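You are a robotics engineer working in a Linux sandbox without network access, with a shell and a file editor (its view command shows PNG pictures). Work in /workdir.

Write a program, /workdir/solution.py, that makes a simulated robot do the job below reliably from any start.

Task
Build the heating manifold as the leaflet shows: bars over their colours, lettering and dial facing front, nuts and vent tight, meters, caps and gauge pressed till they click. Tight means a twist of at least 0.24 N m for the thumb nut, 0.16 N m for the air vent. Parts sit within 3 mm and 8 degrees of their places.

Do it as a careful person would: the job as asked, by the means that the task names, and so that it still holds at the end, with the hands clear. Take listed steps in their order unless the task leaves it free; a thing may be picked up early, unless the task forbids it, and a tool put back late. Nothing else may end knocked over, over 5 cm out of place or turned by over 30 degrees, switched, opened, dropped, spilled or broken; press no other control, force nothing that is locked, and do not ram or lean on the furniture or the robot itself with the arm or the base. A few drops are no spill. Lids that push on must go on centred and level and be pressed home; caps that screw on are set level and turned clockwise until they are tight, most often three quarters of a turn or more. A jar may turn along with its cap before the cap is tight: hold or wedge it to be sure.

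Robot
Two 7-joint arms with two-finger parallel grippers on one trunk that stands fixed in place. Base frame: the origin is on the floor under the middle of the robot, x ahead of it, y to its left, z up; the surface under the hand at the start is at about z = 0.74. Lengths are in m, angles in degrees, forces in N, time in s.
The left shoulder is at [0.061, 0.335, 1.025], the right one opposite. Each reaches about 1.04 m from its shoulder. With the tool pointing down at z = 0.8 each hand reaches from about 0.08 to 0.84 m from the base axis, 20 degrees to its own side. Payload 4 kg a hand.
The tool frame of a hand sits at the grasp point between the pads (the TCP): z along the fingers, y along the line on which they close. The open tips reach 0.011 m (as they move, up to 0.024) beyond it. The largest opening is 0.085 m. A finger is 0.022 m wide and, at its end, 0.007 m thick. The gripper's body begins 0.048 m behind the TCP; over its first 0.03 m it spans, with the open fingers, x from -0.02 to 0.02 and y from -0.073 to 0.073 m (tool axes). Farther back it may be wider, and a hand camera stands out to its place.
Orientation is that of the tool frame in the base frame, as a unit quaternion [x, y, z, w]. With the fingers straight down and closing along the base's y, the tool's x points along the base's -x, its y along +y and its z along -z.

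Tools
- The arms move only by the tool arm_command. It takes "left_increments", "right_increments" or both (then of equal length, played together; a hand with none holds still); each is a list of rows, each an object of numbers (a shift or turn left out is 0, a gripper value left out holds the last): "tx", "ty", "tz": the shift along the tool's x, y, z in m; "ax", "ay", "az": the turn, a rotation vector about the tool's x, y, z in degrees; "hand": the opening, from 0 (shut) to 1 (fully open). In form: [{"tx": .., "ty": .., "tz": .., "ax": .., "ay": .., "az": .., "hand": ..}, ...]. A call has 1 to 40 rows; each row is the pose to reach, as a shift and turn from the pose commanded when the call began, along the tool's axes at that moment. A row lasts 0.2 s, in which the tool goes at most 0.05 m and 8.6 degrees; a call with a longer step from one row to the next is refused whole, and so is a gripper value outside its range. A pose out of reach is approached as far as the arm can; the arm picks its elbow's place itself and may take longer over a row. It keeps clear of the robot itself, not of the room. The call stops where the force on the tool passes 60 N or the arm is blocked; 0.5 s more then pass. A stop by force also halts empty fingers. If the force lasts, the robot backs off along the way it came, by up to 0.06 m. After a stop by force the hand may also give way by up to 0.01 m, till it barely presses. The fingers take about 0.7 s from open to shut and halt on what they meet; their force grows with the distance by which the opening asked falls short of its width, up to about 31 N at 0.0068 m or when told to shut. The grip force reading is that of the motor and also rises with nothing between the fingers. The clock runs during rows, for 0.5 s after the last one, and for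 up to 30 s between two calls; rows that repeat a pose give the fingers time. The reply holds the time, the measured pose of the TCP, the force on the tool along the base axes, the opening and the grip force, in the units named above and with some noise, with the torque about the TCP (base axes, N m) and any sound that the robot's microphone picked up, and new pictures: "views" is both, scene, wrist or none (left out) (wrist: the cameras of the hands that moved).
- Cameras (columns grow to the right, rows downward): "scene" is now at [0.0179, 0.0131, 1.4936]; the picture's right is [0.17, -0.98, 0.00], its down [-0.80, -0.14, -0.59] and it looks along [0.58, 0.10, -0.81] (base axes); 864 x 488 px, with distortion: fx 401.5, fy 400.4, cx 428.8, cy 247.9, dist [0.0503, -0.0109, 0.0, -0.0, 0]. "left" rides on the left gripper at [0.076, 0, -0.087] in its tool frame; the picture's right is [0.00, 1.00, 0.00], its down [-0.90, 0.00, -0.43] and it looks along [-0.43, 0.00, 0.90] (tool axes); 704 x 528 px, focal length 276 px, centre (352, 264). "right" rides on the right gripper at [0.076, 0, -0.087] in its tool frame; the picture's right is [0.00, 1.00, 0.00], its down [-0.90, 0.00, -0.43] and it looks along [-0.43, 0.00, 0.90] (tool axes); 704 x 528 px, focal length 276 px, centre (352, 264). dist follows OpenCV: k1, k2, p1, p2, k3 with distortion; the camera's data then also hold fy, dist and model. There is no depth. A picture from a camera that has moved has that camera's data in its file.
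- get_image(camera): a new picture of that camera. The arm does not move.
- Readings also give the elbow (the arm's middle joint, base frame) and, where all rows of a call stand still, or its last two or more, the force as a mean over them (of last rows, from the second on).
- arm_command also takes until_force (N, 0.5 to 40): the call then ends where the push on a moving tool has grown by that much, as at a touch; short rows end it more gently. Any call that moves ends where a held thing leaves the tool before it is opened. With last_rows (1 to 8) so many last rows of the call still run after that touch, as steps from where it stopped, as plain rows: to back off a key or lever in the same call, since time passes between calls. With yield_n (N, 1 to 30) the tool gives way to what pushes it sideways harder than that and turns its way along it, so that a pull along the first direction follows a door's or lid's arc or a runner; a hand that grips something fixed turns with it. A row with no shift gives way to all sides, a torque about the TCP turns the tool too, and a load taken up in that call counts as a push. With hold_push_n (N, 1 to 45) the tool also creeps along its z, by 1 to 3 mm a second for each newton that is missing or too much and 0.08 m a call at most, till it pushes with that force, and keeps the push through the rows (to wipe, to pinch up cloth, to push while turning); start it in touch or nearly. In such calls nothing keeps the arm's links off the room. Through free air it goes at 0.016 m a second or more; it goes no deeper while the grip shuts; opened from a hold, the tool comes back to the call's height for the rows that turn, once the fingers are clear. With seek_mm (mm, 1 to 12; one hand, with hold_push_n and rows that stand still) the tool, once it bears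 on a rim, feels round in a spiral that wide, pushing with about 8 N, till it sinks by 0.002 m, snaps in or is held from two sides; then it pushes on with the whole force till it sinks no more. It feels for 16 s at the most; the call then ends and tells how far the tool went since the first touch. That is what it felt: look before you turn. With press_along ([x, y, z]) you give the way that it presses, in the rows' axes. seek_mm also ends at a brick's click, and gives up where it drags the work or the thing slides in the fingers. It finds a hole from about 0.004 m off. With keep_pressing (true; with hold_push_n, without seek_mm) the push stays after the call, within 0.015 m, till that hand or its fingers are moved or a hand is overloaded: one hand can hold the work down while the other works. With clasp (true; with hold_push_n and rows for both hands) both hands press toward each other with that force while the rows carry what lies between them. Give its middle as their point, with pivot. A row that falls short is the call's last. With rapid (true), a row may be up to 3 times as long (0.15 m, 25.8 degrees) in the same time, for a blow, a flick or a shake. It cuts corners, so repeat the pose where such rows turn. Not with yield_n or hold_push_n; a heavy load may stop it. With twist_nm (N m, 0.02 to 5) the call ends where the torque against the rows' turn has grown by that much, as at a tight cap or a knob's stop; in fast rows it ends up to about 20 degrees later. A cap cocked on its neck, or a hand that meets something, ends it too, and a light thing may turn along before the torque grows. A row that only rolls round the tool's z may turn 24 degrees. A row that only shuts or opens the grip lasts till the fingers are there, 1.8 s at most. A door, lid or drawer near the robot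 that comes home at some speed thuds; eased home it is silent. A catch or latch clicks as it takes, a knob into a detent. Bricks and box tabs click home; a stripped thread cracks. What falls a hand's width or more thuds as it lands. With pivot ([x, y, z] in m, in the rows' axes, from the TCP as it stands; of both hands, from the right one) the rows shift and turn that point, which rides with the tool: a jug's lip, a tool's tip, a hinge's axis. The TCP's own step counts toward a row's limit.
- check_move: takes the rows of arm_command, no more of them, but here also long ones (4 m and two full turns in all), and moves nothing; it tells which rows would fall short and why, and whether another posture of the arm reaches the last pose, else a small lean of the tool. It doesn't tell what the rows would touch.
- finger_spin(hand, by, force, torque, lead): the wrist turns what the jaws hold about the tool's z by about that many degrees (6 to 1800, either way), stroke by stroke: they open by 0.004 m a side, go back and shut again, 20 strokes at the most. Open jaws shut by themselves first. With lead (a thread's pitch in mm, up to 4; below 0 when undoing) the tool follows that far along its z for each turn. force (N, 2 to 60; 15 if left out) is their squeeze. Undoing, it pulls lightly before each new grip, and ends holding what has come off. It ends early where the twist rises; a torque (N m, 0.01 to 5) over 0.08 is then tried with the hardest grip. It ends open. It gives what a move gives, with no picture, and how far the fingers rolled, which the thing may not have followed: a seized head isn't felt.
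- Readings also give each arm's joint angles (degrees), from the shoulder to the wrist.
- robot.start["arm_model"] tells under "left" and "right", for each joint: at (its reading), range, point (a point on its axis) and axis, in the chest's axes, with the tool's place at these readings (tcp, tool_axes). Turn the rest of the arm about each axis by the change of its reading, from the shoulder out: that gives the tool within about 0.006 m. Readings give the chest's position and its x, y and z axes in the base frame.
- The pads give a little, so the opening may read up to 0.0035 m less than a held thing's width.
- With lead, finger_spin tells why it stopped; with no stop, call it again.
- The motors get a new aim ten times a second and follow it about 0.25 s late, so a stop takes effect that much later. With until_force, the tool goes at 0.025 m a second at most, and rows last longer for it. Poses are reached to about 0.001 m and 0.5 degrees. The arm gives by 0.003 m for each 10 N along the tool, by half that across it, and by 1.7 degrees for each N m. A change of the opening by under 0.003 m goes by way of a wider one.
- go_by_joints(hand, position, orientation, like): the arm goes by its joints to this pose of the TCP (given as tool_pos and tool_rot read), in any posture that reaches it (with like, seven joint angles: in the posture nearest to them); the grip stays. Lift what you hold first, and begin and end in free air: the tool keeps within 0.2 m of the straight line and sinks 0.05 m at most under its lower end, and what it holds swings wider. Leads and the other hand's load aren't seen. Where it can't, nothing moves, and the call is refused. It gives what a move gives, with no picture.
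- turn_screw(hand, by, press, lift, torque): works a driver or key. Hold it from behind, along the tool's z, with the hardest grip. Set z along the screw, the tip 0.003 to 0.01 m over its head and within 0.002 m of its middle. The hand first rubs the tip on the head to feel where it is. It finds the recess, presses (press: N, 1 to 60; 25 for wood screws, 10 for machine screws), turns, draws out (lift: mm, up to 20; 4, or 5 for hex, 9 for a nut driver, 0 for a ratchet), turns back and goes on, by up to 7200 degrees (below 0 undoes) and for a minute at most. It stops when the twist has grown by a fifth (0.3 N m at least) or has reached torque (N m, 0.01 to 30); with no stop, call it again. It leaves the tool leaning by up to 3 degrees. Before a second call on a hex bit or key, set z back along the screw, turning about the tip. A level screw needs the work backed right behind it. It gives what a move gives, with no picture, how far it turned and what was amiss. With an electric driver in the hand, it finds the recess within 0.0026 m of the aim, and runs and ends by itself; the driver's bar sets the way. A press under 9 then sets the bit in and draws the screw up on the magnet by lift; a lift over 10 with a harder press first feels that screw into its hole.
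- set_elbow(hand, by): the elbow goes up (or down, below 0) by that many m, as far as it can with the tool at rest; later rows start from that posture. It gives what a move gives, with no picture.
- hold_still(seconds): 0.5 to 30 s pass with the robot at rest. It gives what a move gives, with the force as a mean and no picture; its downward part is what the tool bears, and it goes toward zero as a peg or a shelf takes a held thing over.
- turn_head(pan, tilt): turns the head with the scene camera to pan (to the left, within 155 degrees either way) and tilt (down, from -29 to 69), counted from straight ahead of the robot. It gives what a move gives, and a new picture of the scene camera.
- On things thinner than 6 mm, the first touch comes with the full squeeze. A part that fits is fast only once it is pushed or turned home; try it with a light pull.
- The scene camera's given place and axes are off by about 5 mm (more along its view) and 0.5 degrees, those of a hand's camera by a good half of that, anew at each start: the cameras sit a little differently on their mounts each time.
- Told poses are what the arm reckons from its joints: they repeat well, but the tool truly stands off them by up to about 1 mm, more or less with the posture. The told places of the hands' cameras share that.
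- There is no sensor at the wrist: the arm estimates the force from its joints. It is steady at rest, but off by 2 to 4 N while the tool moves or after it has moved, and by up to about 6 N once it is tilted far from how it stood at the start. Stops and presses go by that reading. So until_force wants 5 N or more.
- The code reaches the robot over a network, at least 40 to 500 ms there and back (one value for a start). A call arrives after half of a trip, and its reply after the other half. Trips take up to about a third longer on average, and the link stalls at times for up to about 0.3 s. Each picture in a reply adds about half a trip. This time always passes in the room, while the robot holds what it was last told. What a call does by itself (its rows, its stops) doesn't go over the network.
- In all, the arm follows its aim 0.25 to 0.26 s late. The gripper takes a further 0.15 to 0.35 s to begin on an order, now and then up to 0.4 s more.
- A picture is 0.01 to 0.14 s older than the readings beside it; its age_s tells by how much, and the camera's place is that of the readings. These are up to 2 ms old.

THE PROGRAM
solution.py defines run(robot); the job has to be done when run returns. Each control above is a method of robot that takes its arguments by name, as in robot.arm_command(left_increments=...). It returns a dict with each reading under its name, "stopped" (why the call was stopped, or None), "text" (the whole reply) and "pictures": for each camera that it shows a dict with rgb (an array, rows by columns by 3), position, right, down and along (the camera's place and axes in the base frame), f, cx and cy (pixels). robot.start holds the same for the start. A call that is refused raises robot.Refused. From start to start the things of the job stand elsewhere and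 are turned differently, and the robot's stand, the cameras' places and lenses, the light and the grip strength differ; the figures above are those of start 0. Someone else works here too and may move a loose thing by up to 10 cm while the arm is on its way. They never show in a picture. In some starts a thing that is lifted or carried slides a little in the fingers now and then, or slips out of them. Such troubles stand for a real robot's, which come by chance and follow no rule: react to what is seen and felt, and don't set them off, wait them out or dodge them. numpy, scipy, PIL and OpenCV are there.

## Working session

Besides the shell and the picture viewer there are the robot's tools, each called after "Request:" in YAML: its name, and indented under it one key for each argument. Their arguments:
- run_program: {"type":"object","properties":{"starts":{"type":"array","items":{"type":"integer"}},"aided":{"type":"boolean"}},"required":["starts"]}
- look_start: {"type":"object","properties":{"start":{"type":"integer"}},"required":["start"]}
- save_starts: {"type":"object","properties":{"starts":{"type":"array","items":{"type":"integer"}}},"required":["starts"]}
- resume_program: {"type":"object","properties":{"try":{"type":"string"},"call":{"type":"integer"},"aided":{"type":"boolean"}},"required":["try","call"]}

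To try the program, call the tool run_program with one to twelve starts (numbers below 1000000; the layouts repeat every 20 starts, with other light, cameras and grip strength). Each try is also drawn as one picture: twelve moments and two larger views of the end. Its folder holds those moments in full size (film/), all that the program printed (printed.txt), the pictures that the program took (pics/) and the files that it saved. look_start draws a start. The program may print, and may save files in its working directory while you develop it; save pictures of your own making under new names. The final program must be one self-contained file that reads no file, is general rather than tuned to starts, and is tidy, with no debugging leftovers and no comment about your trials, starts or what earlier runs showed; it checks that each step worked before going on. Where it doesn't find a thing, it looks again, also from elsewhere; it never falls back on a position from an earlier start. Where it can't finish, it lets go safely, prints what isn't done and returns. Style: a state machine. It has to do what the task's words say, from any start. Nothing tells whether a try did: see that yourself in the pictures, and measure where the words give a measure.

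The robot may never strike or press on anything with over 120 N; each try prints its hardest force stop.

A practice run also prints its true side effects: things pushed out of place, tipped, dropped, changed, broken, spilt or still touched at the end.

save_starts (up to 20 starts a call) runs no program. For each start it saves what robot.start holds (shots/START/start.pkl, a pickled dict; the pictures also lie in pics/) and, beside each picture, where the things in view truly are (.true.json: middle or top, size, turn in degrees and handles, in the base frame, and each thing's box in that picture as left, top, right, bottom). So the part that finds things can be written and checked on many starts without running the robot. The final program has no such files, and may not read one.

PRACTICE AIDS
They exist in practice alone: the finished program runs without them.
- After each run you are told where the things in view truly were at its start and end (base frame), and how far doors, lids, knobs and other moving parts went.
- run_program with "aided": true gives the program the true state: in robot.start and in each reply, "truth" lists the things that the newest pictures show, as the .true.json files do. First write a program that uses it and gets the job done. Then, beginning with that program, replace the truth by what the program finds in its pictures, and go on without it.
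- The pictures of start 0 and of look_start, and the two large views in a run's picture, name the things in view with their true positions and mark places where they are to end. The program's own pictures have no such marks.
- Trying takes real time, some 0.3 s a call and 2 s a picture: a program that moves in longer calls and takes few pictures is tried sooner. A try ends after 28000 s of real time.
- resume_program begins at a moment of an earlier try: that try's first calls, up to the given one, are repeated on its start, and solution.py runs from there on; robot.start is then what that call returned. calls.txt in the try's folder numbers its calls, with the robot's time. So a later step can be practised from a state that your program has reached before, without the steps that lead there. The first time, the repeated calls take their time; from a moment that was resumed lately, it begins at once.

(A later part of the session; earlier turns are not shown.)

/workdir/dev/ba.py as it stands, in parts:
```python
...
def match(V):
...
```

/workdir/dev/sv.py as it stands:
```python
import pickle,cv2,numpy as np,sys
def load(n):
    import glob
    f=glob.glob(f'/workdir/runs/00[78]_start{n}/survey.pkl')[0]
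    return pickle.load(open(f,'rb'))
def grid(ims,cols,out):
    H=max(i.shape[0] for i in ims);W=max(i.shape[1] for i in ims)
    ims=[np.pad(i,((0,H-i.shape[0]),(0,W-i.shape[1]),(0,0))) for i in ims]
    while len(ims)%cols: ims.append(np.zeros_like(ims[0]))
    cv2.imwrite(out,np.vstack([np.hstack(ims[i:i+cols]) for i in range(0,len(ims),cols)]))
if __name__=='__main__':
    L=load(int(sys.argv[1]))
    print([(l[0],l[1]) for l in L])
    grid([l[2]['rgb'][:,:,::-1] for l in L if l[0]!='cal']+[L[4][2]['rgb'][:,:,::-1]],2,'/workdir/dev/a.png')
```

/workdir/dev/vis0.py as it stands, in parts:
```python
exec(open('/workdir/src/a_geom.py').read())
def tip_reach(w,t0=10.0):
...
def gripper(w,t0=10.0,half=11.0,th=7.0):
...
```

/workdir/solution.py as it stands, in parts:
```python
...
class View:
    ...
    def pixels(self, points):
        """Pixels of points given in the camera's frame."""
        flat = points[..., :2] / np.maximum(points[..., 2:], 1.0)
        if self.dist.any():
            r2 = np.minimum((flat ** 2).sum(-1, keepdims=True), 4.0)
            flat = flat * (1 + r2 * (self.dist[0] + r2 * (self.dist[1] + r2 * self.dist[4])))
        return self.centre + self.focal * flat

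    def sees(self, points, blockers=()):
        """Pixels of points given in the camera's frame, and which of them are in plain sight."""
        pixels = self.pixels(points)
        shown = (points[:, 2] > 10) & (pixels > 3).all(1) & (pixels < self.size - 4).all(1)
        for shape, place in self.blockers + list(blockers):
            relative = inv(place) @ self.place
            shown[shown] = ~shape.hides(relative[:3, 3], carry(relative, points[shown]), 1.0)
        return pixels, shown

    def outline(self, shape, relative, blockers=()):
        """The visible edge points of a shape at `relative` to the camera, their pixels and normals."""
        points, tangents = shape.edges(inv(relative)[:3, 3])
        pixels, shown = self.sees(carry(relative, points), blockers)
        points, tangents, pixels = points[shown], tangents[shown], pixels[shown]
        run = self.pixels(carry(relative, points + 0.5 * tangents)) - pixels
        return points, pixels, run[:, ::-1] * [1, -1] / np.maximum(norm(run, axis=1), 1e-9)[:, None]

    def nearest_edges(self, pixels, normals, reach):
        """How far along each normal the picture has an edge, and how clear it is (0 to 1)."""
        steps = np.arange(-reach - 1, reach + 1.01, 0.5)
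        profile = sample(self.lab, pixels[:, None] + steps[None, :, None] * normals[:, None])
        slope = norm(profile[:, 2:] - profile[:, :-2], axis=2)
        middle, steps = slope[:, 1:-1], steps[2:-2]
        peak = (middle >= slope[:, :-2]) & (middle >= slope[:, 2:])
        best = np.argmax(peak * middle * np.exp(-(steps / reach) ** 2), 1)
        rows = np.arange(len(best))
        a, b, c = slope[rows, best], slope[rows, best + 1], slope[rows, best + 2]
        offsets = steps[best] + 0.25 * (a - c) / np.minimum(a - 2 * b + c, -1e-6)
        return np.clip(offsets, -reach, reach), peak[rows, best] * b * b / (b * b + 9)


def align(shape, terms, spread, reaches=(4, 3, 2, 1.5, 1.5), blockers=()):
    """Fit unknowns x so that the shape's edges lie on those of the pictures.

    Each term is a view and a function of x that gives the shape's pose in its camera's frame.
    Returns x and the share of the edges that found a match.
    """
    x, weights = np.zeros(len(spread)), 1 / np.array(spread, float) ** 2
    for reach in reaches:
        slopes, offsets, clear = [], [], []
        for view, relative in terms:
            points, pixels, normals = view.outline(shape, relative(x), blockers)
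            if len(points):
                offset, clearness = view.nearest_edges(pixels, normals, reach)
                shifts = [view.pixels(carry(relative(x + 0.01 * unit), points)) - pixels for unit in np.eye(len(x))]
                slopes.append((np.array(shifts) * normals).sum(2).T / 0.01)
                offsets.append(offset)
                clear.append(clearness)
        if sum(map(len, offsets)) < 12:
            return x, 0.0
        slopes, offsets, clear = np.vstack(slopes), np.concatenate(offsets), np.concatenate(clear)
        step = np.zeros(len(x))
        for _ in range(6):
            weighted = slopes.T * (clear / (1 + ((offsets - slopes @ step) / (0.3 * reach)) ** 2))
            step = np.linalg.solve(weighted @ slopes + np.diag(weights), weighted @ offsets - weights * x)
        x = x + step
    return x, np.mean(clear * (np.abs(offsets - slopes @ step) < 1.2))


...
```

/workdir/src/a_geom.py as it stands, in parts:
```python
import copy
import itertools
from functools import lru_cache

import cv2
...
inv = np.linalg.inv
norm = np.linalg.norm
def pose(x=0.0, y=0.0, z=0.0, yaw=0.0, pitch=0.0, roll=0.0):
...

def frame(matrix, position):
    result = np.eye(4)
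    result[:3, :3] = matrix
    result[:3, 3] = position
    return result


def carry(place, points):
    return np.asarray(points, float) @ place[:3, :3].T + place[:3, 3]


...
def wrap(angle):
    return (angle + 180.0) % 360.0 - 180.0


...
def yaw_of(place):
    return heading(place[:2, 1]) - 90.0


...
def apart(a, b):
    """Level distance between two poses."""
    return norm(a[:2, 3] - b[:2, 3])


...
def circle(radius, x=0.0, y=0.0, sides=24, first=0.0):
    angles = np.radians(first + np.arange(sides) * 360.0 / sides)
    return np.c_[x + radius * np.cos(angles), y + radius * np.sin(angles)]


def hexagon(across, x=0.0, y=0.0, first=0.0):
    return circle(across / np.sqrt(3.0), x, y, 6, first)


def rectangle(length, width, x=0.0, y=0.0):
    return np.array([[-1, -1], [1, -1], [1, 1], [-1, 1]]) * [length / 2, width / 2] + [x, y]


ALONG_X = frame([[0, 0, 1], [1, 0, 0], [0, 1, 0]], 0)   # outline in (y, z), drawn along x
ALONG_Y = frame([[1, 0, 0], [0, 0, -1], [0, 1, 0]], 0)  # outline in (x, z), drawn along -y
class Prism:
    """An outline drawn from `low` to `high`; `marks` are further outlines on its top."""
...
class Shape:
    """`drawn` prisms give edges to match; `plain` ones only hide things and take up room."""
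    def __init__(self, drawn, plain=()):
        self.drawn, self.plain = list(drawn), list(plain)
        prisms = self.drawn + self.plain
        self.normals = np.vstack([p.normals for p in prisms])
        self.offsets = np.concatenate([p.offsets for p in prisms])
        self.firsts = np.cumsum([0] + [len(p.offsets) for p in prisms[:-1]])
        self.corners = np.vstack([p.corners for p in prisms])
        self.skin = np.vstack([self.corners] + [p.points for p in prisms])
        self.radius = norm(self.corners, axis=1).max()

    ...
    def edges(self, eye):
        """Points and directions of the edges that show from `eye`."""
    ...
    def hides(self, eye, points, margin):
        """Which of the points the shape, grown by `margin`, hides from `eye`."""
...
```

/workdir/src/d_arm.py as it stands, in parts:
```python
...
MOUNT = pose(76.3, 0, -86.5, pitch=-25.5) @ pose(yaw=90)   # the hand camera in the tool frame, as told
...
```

View /workdir/dev/a.png

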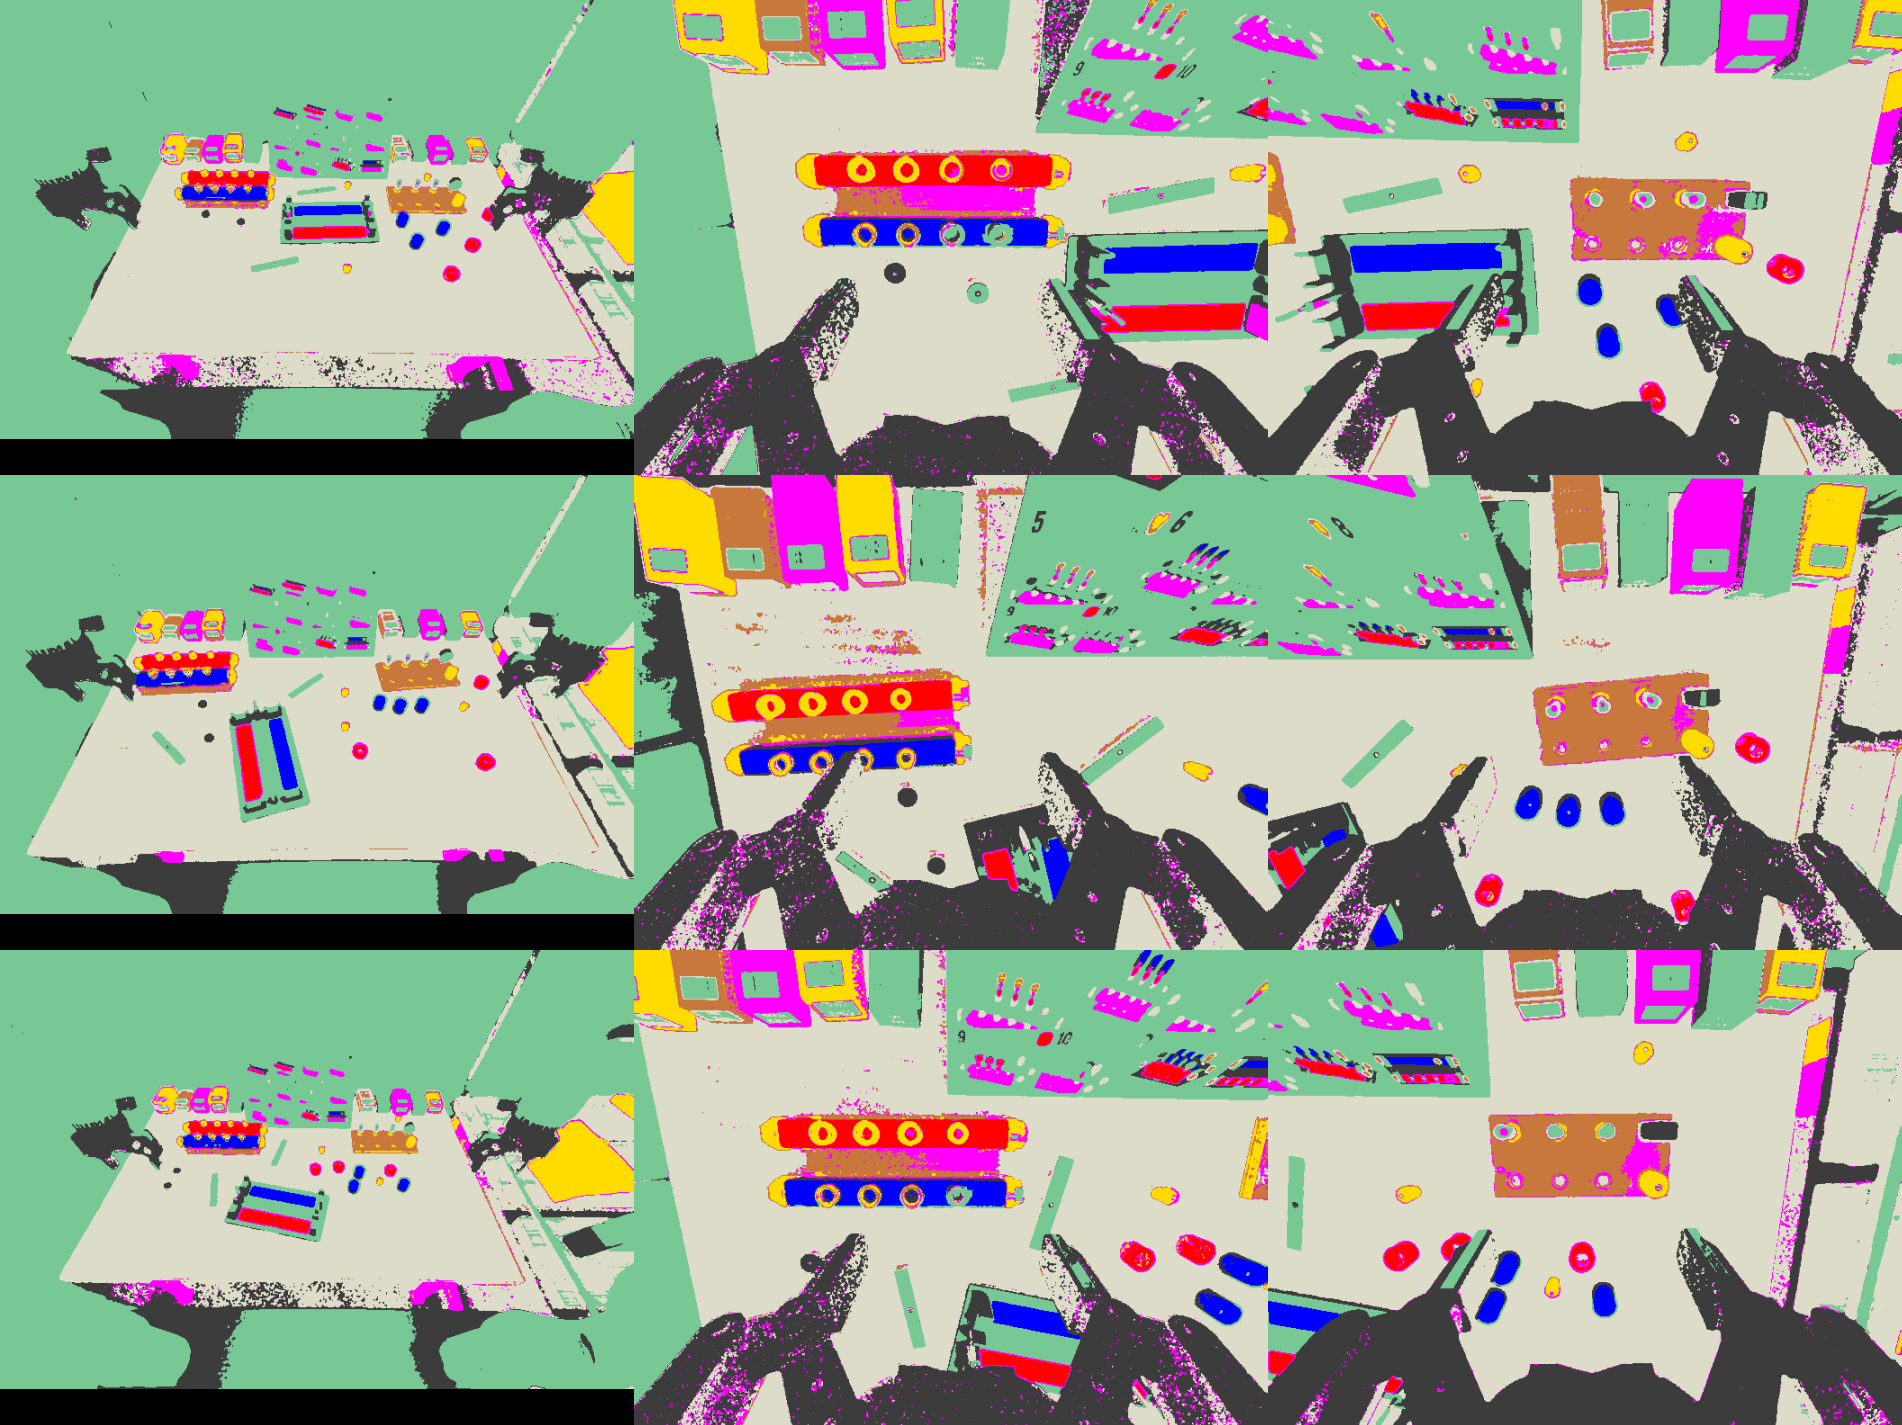

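```bash
cd /workdir && cat > src/b_parts.py <<'E'
# ----------------------------------------------------------------------------
# The kit, its surroundings and the gripper. A thing's origin is the middle of its underside.
# ----------------------------------------------------------------------------

BENCH_Z = 740.0
ROW_Y = 45.0             # the bars lie this far before and behind the bracket's middle
STUD_X = 125.0
PORT_X = (-78.0, -28.0, 22.0, 76.0)
CRADLE_Z = 39.6          # the bars' underside above the bench
STAND_Z = 27.8           # the same on their stand
RACK_Z = 5.0             # floor of the rack's holes
RACK_HOLES = [(x, y) for y in (32, -32) for x in (-90, -30, 30, 90)]


@dataclass(eq=False)
class Kind:
    name: str
    shape: Shape
    paint: list             # colours, each with points that show it
    repeat: float = 0.0     # it looks the same after this turn; 0 for a round thing
    width: float = 0.0      # between the fingers
    tip: float = 0.0        # height of the finger tips
    grips: range = range(0, 360, 15)   # yaws of the hand


@dataclass(eq=False)
class Thing:
    kind: Kind
    place: np.ndarray


def dots(xs, ys, zs):
    return np.array(list(itertools.product(xs, ys, zs)), float)


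def hoops(radius, *heights):
    return np.array([(x, y, z) for z in heights for x, y in circle(radius, sides=8)])


def bracket_kind():
    stripes = [rectangle(220.3, 40.3, 0, side * ROW_Y) for side in (1, -1)]
    prisms = [Prism(rectangle(298.5, 162.8), 2.5, 12, stripes, step=4)]
    for x in (STUD_X, -STUD_X):
        prisms += [Prism(circle(3.8, x, sides=12), 67.5, 97.7), Prism(hexagon(13.8, x, first=30), 12, 67.5)]
        for y in (ROW_Y, -ROW_Y):
            outlines = [rectangle(45.8, CRADLE_Z - 12, y, (CRADLE_Z + 12) / 2)]
            post = np.array([(16.5, 12), (22.9, 12), (22.9, 60), (19.9, 60), (16.5, 50)])
            outlines += [post * [side, 1] + [y, 0] for side in (1, -1)]
            prisms += [Prism(outline, x - 8.9, x + 8.9, place=ALONG_X, step=4) for outline in outlines]
    along = np.linspace(-104, 104, 8)
    return Kind("bracket", Shape(prisms), [("blue", dots(along, (31, 59), [12])), ("red", dots(along, (-31, -59), [12])),
                                           ("grey", dots(along * 1.35, (-18, 18), [12]))], 360)


def bar_kind(colour):
    prisms = [Prism(rectangle(272, 31.2), 0, 30.8, step=5)]
    for x, (outer, inner) in zip(PORT_X, [(12.9, 9.25)] * 3 + [(11.25, 6.8)]):
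        prisms.append(Prism(circle(outer, x), 30.8, 43.3, [circle(inner, x)]))
    for side in (1, -1):
        prisms.append(Prism(circle(20, 0, 15.8, 16), *sorted((side * 136, side * 145.4)), place=ALONG_X, step=6))
    shape = Shape(prisms, [Prism(rectangle(312, 26), 3, 28, step=8), Prism(rectangle(116, 16, -28), -20, 0, step=8)])
    paint = [(colour, dots((-130, -115, -100, -53, -3, 49, 100, 115, 130), (-11, 11), (6, 26))),
             ("brass", dots((-148, -141, 141, 148), (-9, 9), [20]))]
    return Kind(colour + " bar", shape, paint, 360, 32, 8, range(0, 360, 180))


def leaflet_kind():
    """The leaflet, from the middle of its foot, with the boxes and the walls that it stands among."""
    board = Prism([(0, 0), (150, 260), (150, 0)], -212, 212, place=ALONG_Y, step=12)
    room = [Prism(rectangle(200, 1400, 172), 0, 62, step=200), Prism(rectangle(100, 1400, 210), 0, 900, step=200),
            Prism(rectangle(1400, 100, -400, 690), 0, 900, step=200)]
    across = np.linspace(-205, 205, 20)
    beside = np.r_[dots([-7], across, [0]), dots((0, 10, 20, 30), (-222, 222), [0])]
    return Kind("leaflet", Shape([board], room), [("grey", dots([3], across, [5])), ("bench", beside)])


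def rack_kind():
    shape = Shape([Prism(rectangle(240, 110), 0, 17, [circle(9.5, *hole) for hole in RACK_HOLES[4:7]], step=4)])
    top = dots((-113, -60, 0, 60, 113), (-48, -10, 10, 48), [17])
    around = np.r_[dots((-130, 130), (-40, 0, 40), [8]), dots((-100, -50, 0, 50), (-65, 70), [8])]
    return Kind("rack", shape, [("wood", top), ("bench", around)], 180)


BRACKET, LEAFLET, RACK = bracket_kind(), leaflet_kind(), rack_kind()
RED_BAR, BLUE_BAR = bar_kind("red"), bar_kind("blue")
STAND = Kind("stand", Shape([], [Prism(rectangle(250, 140), 0, STAND_Z, step=8)]), [])
STRAP = Kind("strap", Shape([Prism(rectangle(135, 20), 5.7, 15.7, [circle(4.8, sides=12)])],
                            [Prism(rectangle(5.5, 20, x), 0, 5.7) for x in (-64.75, 64.75)]),
             [("grey", dots((-62, -45, -28, -12, 12, 28, 45, 62), (-6, 6), [13]))], 180, 20, 3, range(0, 360, 180))
NUT = Kind("thumb nut", Shape([Prism(circle(15.5), 0, 17.7, [circle(4.26, sides=12)])]),
           [("grey", hoops(12, 3, 15))], 0, 31, 4)
INSERT = Kind("insert", Shape([Prism(circle(8.55, sides=16), 0, 12.7), Prism(hexagon(20), 12.7, 24, step=1.5)],
                              [Prism(circle(1.7, sides=6), 24, 30)]),
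              [("brass", hoops(6.5, 4, 14, 22))], 60, 20, 14.5, range(0, 360, 60))
CAP = Kind("cap", Shape([Prism(circle(16.8), 0, 36.5)]), [("blue", hoops(13, 5, 20, 34))], 0, 33.6, 16)
COLLAR = Kind("collar", Shape([Prism(circle(16.8), 0, 24, [circle(13.1)])]), [("red", hoops(15, 6, 14, 22))], 0, 33.6, 8)
METER = Kind("meter", Shape([Prism(circle(8.55, sides=16), 0, 12), Prism(hexagon(22), 12, 22, step=1.5),
                             Prism(circle(8, sides=16), 22, 60)]),
             [("grey", hoops(5, 36, 46, 56))], 60, 16, 23.5)
VENT = Kind("air vent", Shape([Prism(circle(6.3, sides=12), 0, 12), Prism(circle(14), 21, 55),
                               Prism(circle(3.6, sides=12), 55, 63.5)], [Prism(circle(10, sides=12), 12, 21)]),
            [("brass", hoops(11, 25, 38, 51))], 0, 28, 31)
GAUGE = Kind("gauge", Shape([Prism(circle(6.3, sides=12), 0, 12), Prism(circle(21.5, 0, 48), -11, 11, place=ALONG_Y)],
                            [Prism(circle(9, sides=12), 12, 28)]),
             [("grey", dots((-13, 0, 13), (-7, 7), (36, 48, 60)))], 360, 22, 38, range(0, 360, 180))


def gripper_tip(width):
    """How far the finger tips reach beyond the TCP at this opening."""
    return np.sqrt(57.15 ** 2 - (width / 2 - 5.4) ** 2) - 32.9


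@lru_cache(maxsize=None)
def gripper_shape(width, whole=True):
    """The fingers and the palm; the whole of it includes the wrist and the camera."""
    tip, y = gripper_tip(width), width / 2
    prisms = [Prism(rectangle(40, 80), -100, -47, step=12)]
    if whole:
        prisms += [Prism(circle(42, sides=8), -260, -97, step=30), Prism(rectangle(36, 32, 82), -120, -81, step=12),
                   Prism(rectangle(70, 110, 45), -220, -128, step=30)]
    for side in (1, -1):
        for half, outline in ((11, [(y, tip), (y + 7, tip), (y + 7, tip - 38), (y, tip - 38)]),
                              (8, [(y + 7, tip - 6), (y + 13, tip - 6), (y + 13, tip - 42), (y + 7, tip - 42)]),
                              (14, [(y, tip - 37), (y + 14, tip - 38), (y + 31, tip - 45), (69, tip - 100), (y, -70)]),
                              (19.5, [(y + 1, tip - 44), (y + 12, tip - 44), (22, -85), (6, -85)])):
            prisms.append(Prism(np.array(outline) * [side, 1], -half, half, place=ALONG_X, step=8))
    return Shape([], prisms)


E
python3 - <<'E'
s=open('/workdir/src/a_geom.py').read()
s=s.replace("import itertools\nfrom functools","import itertools\nfrom dataclasses import dataclass\nfrom functools")
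s=s.replace('''        self.drawn, self.plain = list(drawn), list(plain)
        prisms = self.drawn + self.plain
''','''        self.drawn, self.plain = list(drawn), list(plain)
        self.prisms = prisms = self.drawn + self.plain
''')
open('/workdir/src/a_geom.py','w').write(s)
E
cat > src/c_vision.py <<'E'
# ----------------------------------------------------------------------------
# Pictures: finding things by their colours and fitting shapes to their edges
# ----------------------------------------------------------------------------

def camera_place(picture):
    axes = Rotation.from_matrix(np.array([picture["right"], picture["down"], picture["along"]]).T)
    return frame(axes.as_matrix(), 1000 * np.array(picture["position"]))


class View:
    """A picture, the place of its camera, and the shapes that stand in the way, each with its pose."""

    def __init__(self, picture, place, blockers=(), bench_tint=None):
        self.place, self.blockers = place, list(blockers)
        self.focal = np.array([picture["f"], picture.get("fy", picture["f"])])
        self.centre = np.array([picture["cx"], picture["cy"]]) - 0.5
        self.dist = np.array(picture.get("dist", np.zeros(5)), float)
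        rgb = np.float32(picture["rgb"])
        self.size = np.array(rgb.shape[1::-1])
        self.lab = cv2.GaussianBlur(cv2.cvtColor(rgb / 255, cv2.COLOR_RGB2Lab), (0, 0), 0.6)
        logs = np.log(cv2.GaussianBlur(rgb, (0, 0), 0.7) + 4)
        tints = logs[..., ::2] - logs[..., 1:2]
        if bench_tint is None:
            pixels, shown = self.sees(carry(inv(place), dots(range(280, 700, 10), range(-500, 500, 10), [BENCH_Z])))
            bench_tint = np.median(self.read(tints, pixels[shown]), 0)
        self.bench_tint = bench_tint
        red, blue = np.moveaxis(tints - bench_tint, 2, 0)
        self.colours = {"bench": (abs(red) < 0.07) & (abs(blue) < 0.11),
                        "wood": (red > 0.06) & (red < 0.35) & (blue < 0.0),
                        "grey": (red < 0.03) & (red > -0.3) & (blue > 0.11) & (blue < 0.5),
                        "blue": (blue > 0.5) | (red < -0.3) & (blue > 0.3),
                        "red": (red > 0.3) & (blue > -0.2),
                        "brass": blue < -0.25}

    def read(self, image, pixels):
        columns, rows = np.moveaxis(np.clip(np.rint(pixels), 0, self.size - 1).astype(int), -1, 0)
        return image[rows, columns]

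    def pixels(self, points):
        """Pixels of points given in the camera's frame."""
        flat = points[..., :2] / np.maximum(points[..., 2:], 1.0)
        if self.dist.any():
            r2 = np.minimum((flat ** 2).sum(-1, keepdims=True), 4.0)
            flat = flat * (1 + r2 * (self.dist[0] + r2 * (self.dist[1] + r2 * self.dist[4])))
        return self.centre + self.focal * flat

    def project(self, points):
        return self.pixels(carry(inv(self.place), points))

    def sees(self, points, blockers=()):
        """Pixels of points given in the camera's frame, and which of them are in plain sight."""
        pixels = self.pixels(points)
        shown = (points[:, 2] > 10) & (pixels > 3).all(1) & (pixels < self.size - 4).all(1)
        for shape, place in self.blockers + list(blockers):
            relative = inv(place) @ self.place
            shown[shown] = ~shape.hides(relative[:3, 3], carry(relative, points[shown]), 1.0)
        return pixels, shown

    def cover(self, shapes, grown=0):
        """The pixels that the shapes cover, grown by so many pixels."""
        mask = np.zeros(self.size[::-1], np.uint8)
        for shape, place in shapes:
            for prism in shape.prisms:
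                corners = carry(inv(self.place) @ place, prism.corners)
                if corners[:, 2].min() > 5:
                    cv2.fillConvexPoly(mask, cv2.convexHull(np.int32(np.rint(self.pixels(corners)))), 1)
        return cv2.dilate(mask, cv2.getStructuringElement(cv2.MORPH_ELLIPSE, (2 * grown + 1,) * 2)) > 0

    def clear(self, shapes=()):
        """The pixels that neither the hands nor these shapes cover."""
        mask = ~self.cover(self.blockers, 4) & ~self.cover(shapes, 2)
        mask[[0, -1]] = mask[:, [0, -1]] = False
        return mask

    def outline(self, shape, relative, blockers=()):
        """The visible edge points of a shape at `relative` to the camera, their pixels and normals."""
        points, tangents = shape.edges(inv(relative)[:3, 3])
        pixels, shown = self.sees(carry(relative, points), blockers)
        points, tangents, pixels = points[shown], tangents[shown], pixels[shown]
        run = self.pixels(carry(relative, points + 0.5 * tangents)) - pixels
        return points, pixels, run[:, ::-1] * [1, -1] / np.maximum(norm(run, axis=1), 1e-9)[:, None]

    def nearest_edges(self, pixels, normals, reach):
        """How far along each normal the picture has an edge, and how clear it is (0 to 1)."""
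        steps = np.arange(-reach - 1, reach + 1.01, 0.5)
        spots = np.float32(pixels[:, None] + steps[None, :, None] * normals[:, None])
        profile = cv2.remap(self.lab, spots, None, cv2.INTER_LINEAR, borderMode=cv2.BORDER_REPLICATE)
        slope = norm(profile[:, 2:] - profile[:, :-2], axis=2)
        middle, steps = slope[:, 1:-1], steps[2:-2]
        peak = (middle >= slope[:, :-2]) & (middle >= slope[:, 2:])
        best = np.argmax(peak * middle * np.exp(-(steps / reach) ** 2), 1)
        rows = np.arange(len(best))
        a, b, c = slope[rows, best], slope[rows, best + 1], slope[rows, best + 2]
        offsets = steps[best] + 0.25 * (a - c) / np.minimum(a - 2 * b + c, -1e-6)
        return np.clip(offsets, -reach, reach), peak[rows, best] * b * b / (b * b + 9)


def align(shape, terms, spread, reaches, blockers=()):
    """Fit unknowns x so that the shape's edges lie on those of the pictures.

    Each term is a view and a function of x that gives the shape's pose in its camera's frame.
    Returns x and the share of the edges that found a match.
    """
    x, weights = np.zeros(len(spread)), 1 / np.maximum(spread, 1e-4) ** 2
    for reach in reaches:
        slopes, offsets, clear = [], [], []
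        for view, relative in terms:
            points, pixels, normals = view.outline(shape, relative(x), blockers)
            if len(points):
                offset, clearness = view.nearest_edges(pixels, normals, reach)
                shifts = [view.pixels(carry(relative(x + 0.01 * unit), points)) - pixels for unit in np.eye(len(x))]
                slopes.append((np.array(shifts) * normals).sum(2).T / 0.01)
                offsets.append(offset)
                clear.append(clearness)
        if sum(map(len, offsets)) < 12:
            return x, 0.0
        slopes, offsets, clear = np.vstack(slopes), np.concatenate(offsets), np.concatenate(clear)
        step = np.zeros(len(x))
        for _ in range(6):
            weighted = slopes.T * (clear / (1 + ((offsets - slopes @ step) / (0.3 * reach)) ** 2))
            step = np.linalg.solve(weighted @ slopes + np.diag(weights), weighted @ offsets - weights * x)
        x = x + step
    return x, np.mean(clear * (np.abs(offsets - slopes @ step) < 1.2))


def fit(views, shape, place, spread=(5, 5, 0, 5), reaches=(4, 3, 2, 1.5, 1.5), blockers=()):
    """The pose near `place` at which the shape matches best, and how well.

    `spread` tells how unsure x, y, z, yaw, pitch and roll are, in the shape's own axes.
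    """
    terms = [(view, lambda x, start=inv(view.place) @ place: start @ pose(*x)) for view in views]
    x, quality = align(shape, terms, spread, reaches, blockers)
    return place @ pose(*x), quality


def colour_share(sights, colour, points):
    """For each row of points, the share that has this colour; a sight is a view and its clear pixels."""
    seen = hits = 0
    for view, clear in sights:
        pixels = view.project(points)
        shown = view.read(clear, pixels)
        seen, hits = seen + shown.sum(-1), hits + (shown & view.read(view.colours[colour], pixels)).sum(-1)
    return hits / np.maximum(seen, 0.6 * points.shape[-2])


def candidates(sights, kind, rests, spots, least):
    """The best poses of a kind by its colours, trying each resting pose at each spot."""
    found = []
    for rest in rests:
        chosen, scores = spots, 0
        for number, (colour, points) in enumerate(kind.paint):
            points = carry(rest, points)
            if number == 0:
                chosen = chosen[colour_share(sights, colour, chosen[:, None] + points[::5]) > least / 2]
            scores = scores + colour_share(sights, colour, chosen[:, None] + points) / len(kind.paint)
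        found += [(score, pose(*spot) @ rest) for score, spot in zip(scores, chosen) if score >= least]
    found.sort(key=lambda entry: -entry[0])
    result = []
    for _, place in found:
        if all(apart(place, other) > 0.7 * kind.shape.radius for other in result):
            result.append(place)
    return result


def stands_out(view, clear, kind, place):
    """How well the kind at this pose matches a patch of its colour with bare bench around it (0 to 1)."""
    scale = view.focal[0] / norm(place[:3, 3] - view.place[:3, 3])
    inner, outer = (view.cover([(kind.shape, place)], int(grown)) for grown in (1.5 + scale, 3 + 3.5 * scale))
    ring = outer & ~inner
    bare = (ring & clear & view.colours["bench"]).sum() / max((ring & clear).sum(), 0.5 * ring.sum(), 1)
    colour, points = kind.paint[0]
    points = carry(place, points)[None]
    body = colour_share([(view, clear)], colour, points) + 1 - colour_share([(view, clear)], "bench", points)
    return min(bare, body[0] / 2)


E
cat > dev/lib.py <<'E'
import glob,pickle,sys,time
exec(''.join(open(f).read() for f in sorted(glob.glob('/workdir/src/[a-d]_*.py'))))
sys.path.insert(0,'/workdir/dev')
from sv import load,grid
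np.set_printoptions(suppress=True,precision=2,linewidth=170)
def mkview(l,mount=None,tint=None,block=()):
    tag,side,p,tool,w,truth=l
    if side=='scene': v=View(p,camera_place(p),block)
    else:
        t=frame((camera_place(p)@inv(MOUNT))[:3,:3],tool[:3,3])
        v=View(p,t@(MOUNT if mount is None else mount),[(gripper_shape(round(w),False),t)],tint); v.tool=t
    v.rgb=np.ascontiguousarray(p['rgb']); v.tag=tag; v.side=side
    return v
def xyz(T): return np.r_[T[:3,3],wrap(yaw_of(T))]
def draw(view,items,scale=2,crop=None,blockers=()):
    im=cv2.resize(view.rgb[:,:,::-1],None,fx=scale,fy=scale,interpolation=cv2.INTER_CUBIC).copy(); U=[]
    for shape,place in items:
        if not shape.drawn: continue
        _,uv,_=view.outline(shape,inv(view.place)@place,blockers); U.append(uv)
        for u in (uv+0.5)*scale-0.5: cv2.circle(im,tuple(np.round(u*16).astype(int)),10,(0,255,0),-1,cv2.LINE_AA,4)
    if crop is not None and sum(map(len,U)):
        U=np.vstack(U); lo=np.maximum((U.min(0)-crop)*scale,0).astype(int); hi=((U.max(0)+crop)*scale).astype(int); im=im[lo[1]:hi[1],lo[0]:hi[0]]
    return im
E
cat > dev/t7.py <<'E'
exec(open('/workdir/dev/lib.py').read())
def spots(step,z=0): return dots(range(250,950,step),range(-700,650,step),[BENCH_Z+z])
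for n in (0,1,2,3,4,5,7,10,12,14,16,19):
    L=load(n); t0=time.time()
    TR={(t['name'],tuple(t['centre'])):t for l in L for t in l[5]}
    tb=[t for t in TR.values() if t['name']=='manifold bracket'][0]
    sc=mkview(L[2],block=[(gripper_shape(85),l[3]) for l in L[:2]]); S=[(sc,sc.clear())]
    B=candidates(S,BRACKET,[pose(yaw=a) for a in range(0,360,6)],spots(10),0.7)
    b,q=fit([sc],BRACKET.shape,B[0],(10,10,0,5))
    print(n,'br',len(B),xyz(b)-np.r_[np.array(tb['centre'][:2])*1000,740,tb['yaw']],round(q,2),end=' ')
    C=candidates(S,LEAFLET,[pose(yaw=a) for a in (-4,0,4)],spots(5),0.75)
    f,q=fit([sc],LEAFLET.shape,C[0],(10,10,0,3)); print('leaf',len(C),xyz(C[0]),xyz(f),round(q,2),end=' ')
    mounts={}
    for s in ('left','right'):
        tint=mkview([l for l in L if l[1]==s][0]).bench_tint
        V=[mkview(l,tint=tint) for l in L if l[1]==s and l[0]=='cal']
        terms=[(v,lambda x,v=v:inv(v.tool@MOUNT@pose(*x[:6]))@b@pose(*x[6:])) for v in V]
        x,q=align(BRACKET.shape,terms,[4,4,4,.5,.5,.5,10,10,5,2],(12,8,6,4,3,2,1.5,1.5))
        mounts[s]=MOUNT@pose(*x[:6]),tint
        print('\n    ',s,x[:6],xyz(b@pose(*x[6:]))-np.r_[np.array(tb['centre'][:2])*1000,740,tb['yaw']],round(q,2),end='')
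    pickle.dump((mounts,b@pose(*x[6:]),f),open(f'dev/cal_{n}.pkl','wb'))
    print('  t',round(time.time()-t0,1))
E
python3 dev/t7.py
```

```text
0 br 1 [7.56 8.41 0.   0.61] 0.76 leaf 1 [805.  50. 740.   4.] [803.5   52.84 740.     1.79] 0.79 
     left [-0.76  0.8  -4.69 -0.35  0.38 -0.07] [ 0.25 -0.11  0.24  0.6 ] 0.7
     right [ 1.58 -1.85 -1.31 -0.12  0.09 -0.16] [-0.36 -0.49 -0.66  0.29] 0.64  t 1.1
1 br 1 [ 3.38  1.1   0.   -0.33] 0.68 leaf 1 [840. -10. 740.   0.] [846.18 -18.55 740.     0.  ] 0.54 
     left [ 1.47 -0.51  2.42  0.7  -0.1   0.25] [ 0.65  0.12  0.38 -1.13] 0.7
     right [-0.99  0.25 -2.54  0.37 -0.3  -0.45] [ 0.61  0.33  0.63 -0.3 ] 0.73  t 1.0
2 br 1 [ 4.58 -1.75  0.    0.24] 0.7 leaf 1 [ 840. -105.  740.    0.] [ 844.7 -104.3  740.     0.2] 0.61 
     left [ 3.38 -1.43 -8.2  -0.14  0.17  0.24] [-0.16 -0.89  0.59  0.03] 0.73
     right [ 2.23 -1.69 -3.11  0.08  0.17 -0.14] [ 0.2  -0.47  0.29  0.13] 0.74  t 1.1
3 br 1 [-2.07 -4.39  0.    0.28] 0.75 leaf 1 [785.  10. 740.   0.] [790.21   8.82 740.     0.47] 0.77 
     left [ 0.51  0.03 -1.79  0.4  -0.06  0.07] [ 0.28  0.23 -0.05 -0.62] 0.71
     right [ 1.17 -1.05  0.06  0.43  0.03  0.14] [ 0.15 -0.36 -0.65 -0.66] 0.68  t 1.0
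4 br 1 [ 3.02  0.81 -0.    0.17] 0.75 leaf 1 [800. -75. 740.   0.] [800.23 -70.52 740.     0.22] 0.68 
     left [ 1.1  -0.21 -2.27  0.09  0.03  0.1 ] [ 0.1   0.57 -0.06  0.25] 0.71
     right [-2.38 -3.54 -1.11  0.12  0.21  0.24] [ 0.57 -0.47  0.33 -0.08] 0.72  t 1.0
5 br 1 [  3.95 -26.68   0.     0.45] 0.5 leaf 1 [800.  50. 740.   0.] [802.12  54.42 740.    -0.08] 0.83 
     left [-1.03 -0.46 -3.62 -1.56  0.25  0.3 ] [  2.56 -21.83  -2.17   1.39] 0.38
     right [-0.18 -3.5  -0.56 -0.91  0.32 -0.18] [  2.08 -24.01  -1.34   0.89] 0.34  t 1.0
7 br 1 [11.68 -3.23 -0.   -0.69] 0.72 leaf 1 [845. -25. 740.   0.] [847.92 -20.39 740.    -1.24] 0.6 
     left [  3.65   7.26 -16.16  -0.68  -0.01  -0.1 ] [ 4.98 -4.5  18.05  0.28] 0.44
     right [-1.86 -0.83  2.1   0.57  0.23 -0.1 ] [15.29 -4.46 -0.54 -0.72] 0.26  t 1.0
10 br 1 [-18.67  -3.67  -0.    -0.52] 0.66 leaf 1 [815. -75. 740.   0.] [815.79 -73.8  740.    -1.12] 0.46 
     left [-1.51 -0.75  2.56 -0.21  0.39 -0.27] [-15.62  -1.28   0.17  -0.22] 0.3
     right [-1.8   0.56 -1.18  0.02 -0.22 -0.41] [-15.41  -1.2    0.15  -0.28] 0.26  t 1.0
12 br 1 [-7.3   5.7  -0.   -0.34] 0.63 leaf 1 [825. -35. 740.   0.] [826.44 -31.33 740.    -0.07] 0.77 
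     left [-1.21  1.54  5.15  0.    0.16  0.04] [-0.85 -0.16 -0.4  -0.31] 0.77
     right [ 0.37  1.12 -2.97 -0.07 -0.06 -0.11] [ 0.07 -0.01  0.79 -0.32] 0.66  t 1.0
14 br 1 [-13.48   0.09  -0.     1.14] 0.71 leaf 1 [770.  45. 740.   0.] [774.86  42.32 740.     0.42] 0.78 
     left [ 0.41  0.71 -2.33 -0.68 -0.25 -0.09] [-6.65  1.79  1.01  0.95] 0.4
     right [ 1.91 -1.46  0.62  1.25 -0.36  0.17] [-7.65  3.5   1.67 -0.78] 0.43  t 1.1
16 br 1 [-11.96   5.39  -0.    -0.51] 0.72 leaf 1 [830.  15. 740.   0.] [839.28  17.37 740.    -0.71] 0.96 
     left [-5.08  6.92 -9.31 -3.08  1.72 -0.22] [-8.55 -1.27 10.93  2.77] 0.34
     right [-5.7  -6.85  4.03 -2.04  1.38 -0.23] [-6.96  2.27 -7.68  2.51] 0.25  t 1.0
19 br 1 [-0.65  0.45 -0.   -0.53] 0.75 leaf 1 [ 780. -155.  740.    0.] [ 786.19 -153.09  740.     -1.18] 0.62 
     left [ 3.55  1.32  3.3   0.4  -0.02  0.39] [-0.52  0.32  1.   -0.24] 0.74
     right [-0.23  0.31  7.22 -0.2  -0.25 -0.15] [-0.43  0.83  0.06 -0.03] 0.64  t 1.0
```

```bash
cd /workdir && python3 - <<'E'
s=open('src/b_parts.py').read()
old=s[s.index('    along = np.linspace(-104'):s.index('def bar_kind')]
new='''    along = np.linspace(-106, 106, 8)
    around = np.r_[dots(along, (-88, 88), [6]), dots((-157, 157), (-75, 75), [6]), dots((-157, 157), (-75, 75), [0])]
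    paint = [("blue", dots(along, (29, 61), [12])), ("red", dots(along, (-29, -61), [12])),
             ("grey", np.r_[dots(along, (-20, 20), [12]), dots((-144, -115, 115, 144), (-76, -45, 45, 76), [12])]),
             ("bench", around)]
    return Kind("bracket", Shape(prisms), paint, 360)


'''
open('src/b_parts.py','w').write(s.replace(old,new))
s=open('dev/t7.py').read()
s=s.replace('''        terms=[''','''        bb=candidates([(v,v.clear()) for v in V],BRACKET,[b@pose(yaw=a) for a in (-3,-1.5,0,1.5,3)],dots(range(-36,37,3),range(-36,37,3),[0]),0.6)[0]
        terms=[''').replace('@b@pose(*x[6:])','@bb@pose(*x[6:])').replace('xyz(b@pose','xyz(bb@pose').replace('mounts,b@pose','mounts,bb@pose')
open('dev/t7.py','w').write(s)
E
python3 dev/t7.py
```

```text
0 br 1 [  9.23 -17.08   0.     0.59] 0.42 leaf 1 [805.  50. 740.   4.] [803.5   52.84 740.     1.79] 0.79 
     left [-0.76  0.8  -4.68 -0.35  0.38 -0.06] [ 0.26 -0.11  0.22  0.6 ] 0.7
     right [ 1.56 -1.83 -1.3  -0.12  0.09 -0.16] [-0.36 -0.49 -0.67  0.29] 0.64  t 1.3
1 br 1 [ 3.35  1.11  0.   -0.33] 0.68 leaf 1 [840. -10. 740.   0.] [846.18 -18.55 740.     0.  ] 0.54 
     left [ 1.49 -0.51  2.42  0.7  -0.1   0.25] [ 0.65  0.13  0.38 -1.14] 0.7
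     right [-0.99  0.26 -2.54  0.37 -0.3  -0.45] [ 0.61  0.33  0.64 -0.3 ] 0.73  t 1.1
2 br 1 [ 4.59 -1.77  0.    0.24] 0.7 leaf 1 [ 840. -105.  740.    0.] [ 844.7 -104.3  740.     0.2] 0.61 
     left [ 3.39 -1.43 -8.2  -0.14  0.17  0.24] [-0.16 -0.89  0.59  0.03] 0.73
     right [ 2.23 -1.69 -3.11  0.09  0.17 -0.14] [ 0.2  -0.47  0.29  0.13] 0.74  t 1.2
3 br 1 [-2.07 -4.39  0.    0.28] 0.75 leaf 1 [785.  10. 740.   0.] [790.21   8.82 740.     0.47] 0.77 
     left [ 0.51  0.   -1.79  0.4  -0.06  0.07] [ 0.28  0.23 -0.05 -0.62] 0.71
     right [ 1.17 -1.07  0.06  0.43  0.03  0.13] [ 0.15 -0.36 -0.64 -0.66] 0.68  t 1.2
4 br 1 [ 3.02  0.81 -0.    0.17] 0.75 leaf 1 [800. -75. 740.   0.] [800.23 -70.52 740.     0.22] 0.68 
     left [ 1.09 -0.21 -2.28  0.09  0.03  0.1 ] [ 0.1   0.57 -0.04  0.26] 0.71
     right [-2.38 -3.53 -1.11  0.11  0.21  0.24] [ 0.57 -0.47  0.33 -0.08] 0.72  t 1.2
5 br 1 [ 3.22 -8.05  0.    0.42] 0.76 leaf 1 [800.  50. 740.   0.] [802.12  54.42 740.    -0.08] 0.83 
     left [-0.19 -1.15 -7.77 -0.04 -0.25 -0.08] [ 1.13 -0.55  0.88 -0.21] 0.78
     right [ 1.03 -3.07 -3.31  0.05 -0.02 -0.2 ] [ 0.61 -0.92  0.76 -0.16] 0.66  t 1.1
7 br 1 [11.68 -3.23 -0.   -0.69] 0.72 leaf 1 [845. -25. 740.   0.] [847.92 -20.39 740.    -1.24] 0.6 
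     left [-1.76 -2.96 -1.87 -0.44 -0.14 -0.04] [-0.56 -0.88  0.57  0.02] 0.76
     right [-1.99  0.56  1.73  0.33  0.3   0.1 ] [-0.49 -0.9  -0.   -0.45] 0.71  t 1.1
10 br 1 [-18.67  -3.67  -0.    -0.52] 0.66 leaf 1 [815. -75. 740.   0.] [815.79 -73.8  740.    -1.12] 0.46 
     left [ 0.53 -0.21  3.   -0.33  0.03 -0.13] [ 0.59 -0.71 -0.24 -0.21] 0.72
     right [-1.48  0.94 -0.99 -0.22 -0.23 -0.34] [ 0.67 -0.68 -0.   -0.2 ] 0.64  t 1.1
12 br 1 [-7.3   5.7  -0.   -0.34] 0.63 leaf 1 [825. -35. 740.   0.] [826.44 -31.33 740.    -0.07] 0.77 
     left [-1.21  1.53  5.16  0.01  0.16  0.04] [-0.85 -0.16 -0.4  -0.31] 0.77
     right [ 0.36  1.13 -2.98 -0.06 -0.06 -0.11] [ 0.07 -0.02  0.79 -0.32] 0.66  t 1.1
14 br 1 [-13.48   0.09  -0.     1.14] 0.71 leaf 1 [770.  45. 740.   0.] [774.86  42.32 740.     0.42] 0.78 
     left [ 0.43  1.02 -1.39  0.1  -0.33  0.11] [-0.07 -0.79 -0.01  0.13] 0.69
     right [-0.21 -1.59  1.14 -0.18  0.32  0.24] [-0.3   0.19  1.77  0.8 ] 0.7  t 1.2
16 br 1 [-11.96   5.39  -0.    -0.51] 0.72 leaf 1 [830.  15. 740.   0.] [839.28  17.37 740.    -0.71] 0.96 
     left [-0.49 -3.09  1.47  0.05 -0.29 -0.18] [ 0.19 -0.04 -0.08 -0.05] 0.78
     right [ 0.53  3.48  0.17  0.18  0.05 -0.1 ] [ 0.1  -0.11  0.11 -0.1 ] 0.64  t 1.2
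19 br 1 [-0.65  0.45 -0.   -0.53] 0.75 leaf 1 [ 780. -155.  740.    0.] [ 786.19 -153.09  740.     -1.18] 0.62 
     left [ 3.58  1.31  3.3   0.4  -0.03  0.39] [-0.52  0.32  0.99 -0.24] 0.74
     right [-0.23  0.31  7.22 -0.2  -0.25 -0.15] [-0.43  0.83  0.06 -0.03] 0.64  t 1.2
```

```bash
cd /workdir && sed -i "s/if l\[1\]==s and l\[0\]=='cal'\]/if l[1]==s]/; s/\[4,4,4,.5,.5,.5,10,10,5,2\]/[.4,.4,.5,.03,.03,.03,10,10,.3,2]/" dev/t7.py && python3 dev/t7.py | grep -v ' br '
```

```text
     left [ 0.25  0.93 -4.58  0.02  0.12 -0.03] [ 0.28 -0.05  0.03  0.17] 0.71
     right [ 1.74 -1.17 -1.45 -0.06  0.05 -0.05] [-0.38 -0.49 -0.5   0.21] 0.64  t 1.6
     left [ 0.88 -1.11  2.46 -0.03  0.15  0.15] [ 0.55  0.13  0.18 -0.36] 0.69
     right [-1.2   1.39 -2.26  0.21 -0.24 -0.17] [ 0.62  0.28  0.07 -0.11] 0.72  t 1.5
     left [ 3.26 -2.17 -7.75 -0.1   0.19  0.14] [-0.12 -0.89  0.07 -0.01] 0.73
     right [ 2.52 -1.25 -3.01  0.12  0.1  -0.05] [ 0.21 -0.46  0.24  0.07] 0.75  t 1.5
     left [ 0.08 -0.01 -1.81 -0.01  0.09  0.07] [ 0.25  0.21 -0.14 -0.19] 0.72
     right [ 1.16 -1.47  0.01  0.01  0.1   0.04] [ 0.14 -0.39 -0.54 -0.24] 0.66  t 1.4
     left [ 0.58 -0.53 -2.29 -0.09  0.16  0.04] [ 0.08  0.54 -0.13  0.48] 0.71
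     right [-1.73 -3.99 -1.18 -0.2   0.12  0.12] [ 0.61 -0.43  0.5   0.21] 0.72  t 1.5
     left [-1.02 -1.1  -7.43 -0.13 -0.06 -0.02] [ 1.12 -0.54  0.49 -0.04] 0.79
     right [ 1.07 -2.29 -3.19 -0.11 -0.01 -0.04] [ 0.64 -0.95  0.56 -0.01] 0.65  t 1.4
     left [-1.59 -2.82 -1.85 -0.13 -0.22 -0.01] [-0.54 -0.88  0.66 -0.31] 0.77
     right [-1.07  0.26  1.71  0.14  0.15  0.03] [-0.46 -0.82  0.13 -0.31] 0.7  t 1.4
     left [ 0.48  0.42  2.87 -0.28  0.03 -0.01] [ 0.57 -0.68 -0.09 -0.24] 0.73
     right [-1.95  1.6  -0.9  -0.19 -0.14 -0.21] [ 0.7  -0.71 -0.12 -0.2 ] 0.65  t 1.5
     left [-0.74  1.47  4.95 -0.01  0.07  0.01] [-0.86 -0.12 -0.26 -0.33] 0.77
     right [ 0.36  1.41 -2.85 -0.03 -0.07 -0.03] [ 0.07 -0.03  0.56 -0.35] 0.66  t 1.5
     left [-0.32  0.43 -1.34 -0.06 -0.15 -0.01] [-0.06 -0.84  0.05  0.34] 0.69
     right [ 1.02 -2.28  1.37  0.06  0.03  0.13] [-0.33  0.28  1.34  0.49] 0.69  t 1.5
     left [-1.09 -2.14  1.3   0.   -0.17 -0.01] [ 0.17 -0.08  0.21  0.05] 0.78
     right [ 0.5   3.4   0.43  0.04  0.08 -0.09] [ 0.14 -0.12 -0.12  0.04] 0.65  t 1.5
     left [ 2.96  0.    3.33 -0.09  0.17  0.13] [-0.63  0.28  0.74  0.27] 0.74
     right [-1.16  0.71  6.87 -0.25 -0.02 -0.1 ] [-0.23  0.78  0.24  0.11] 0.62  t 1.5
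```

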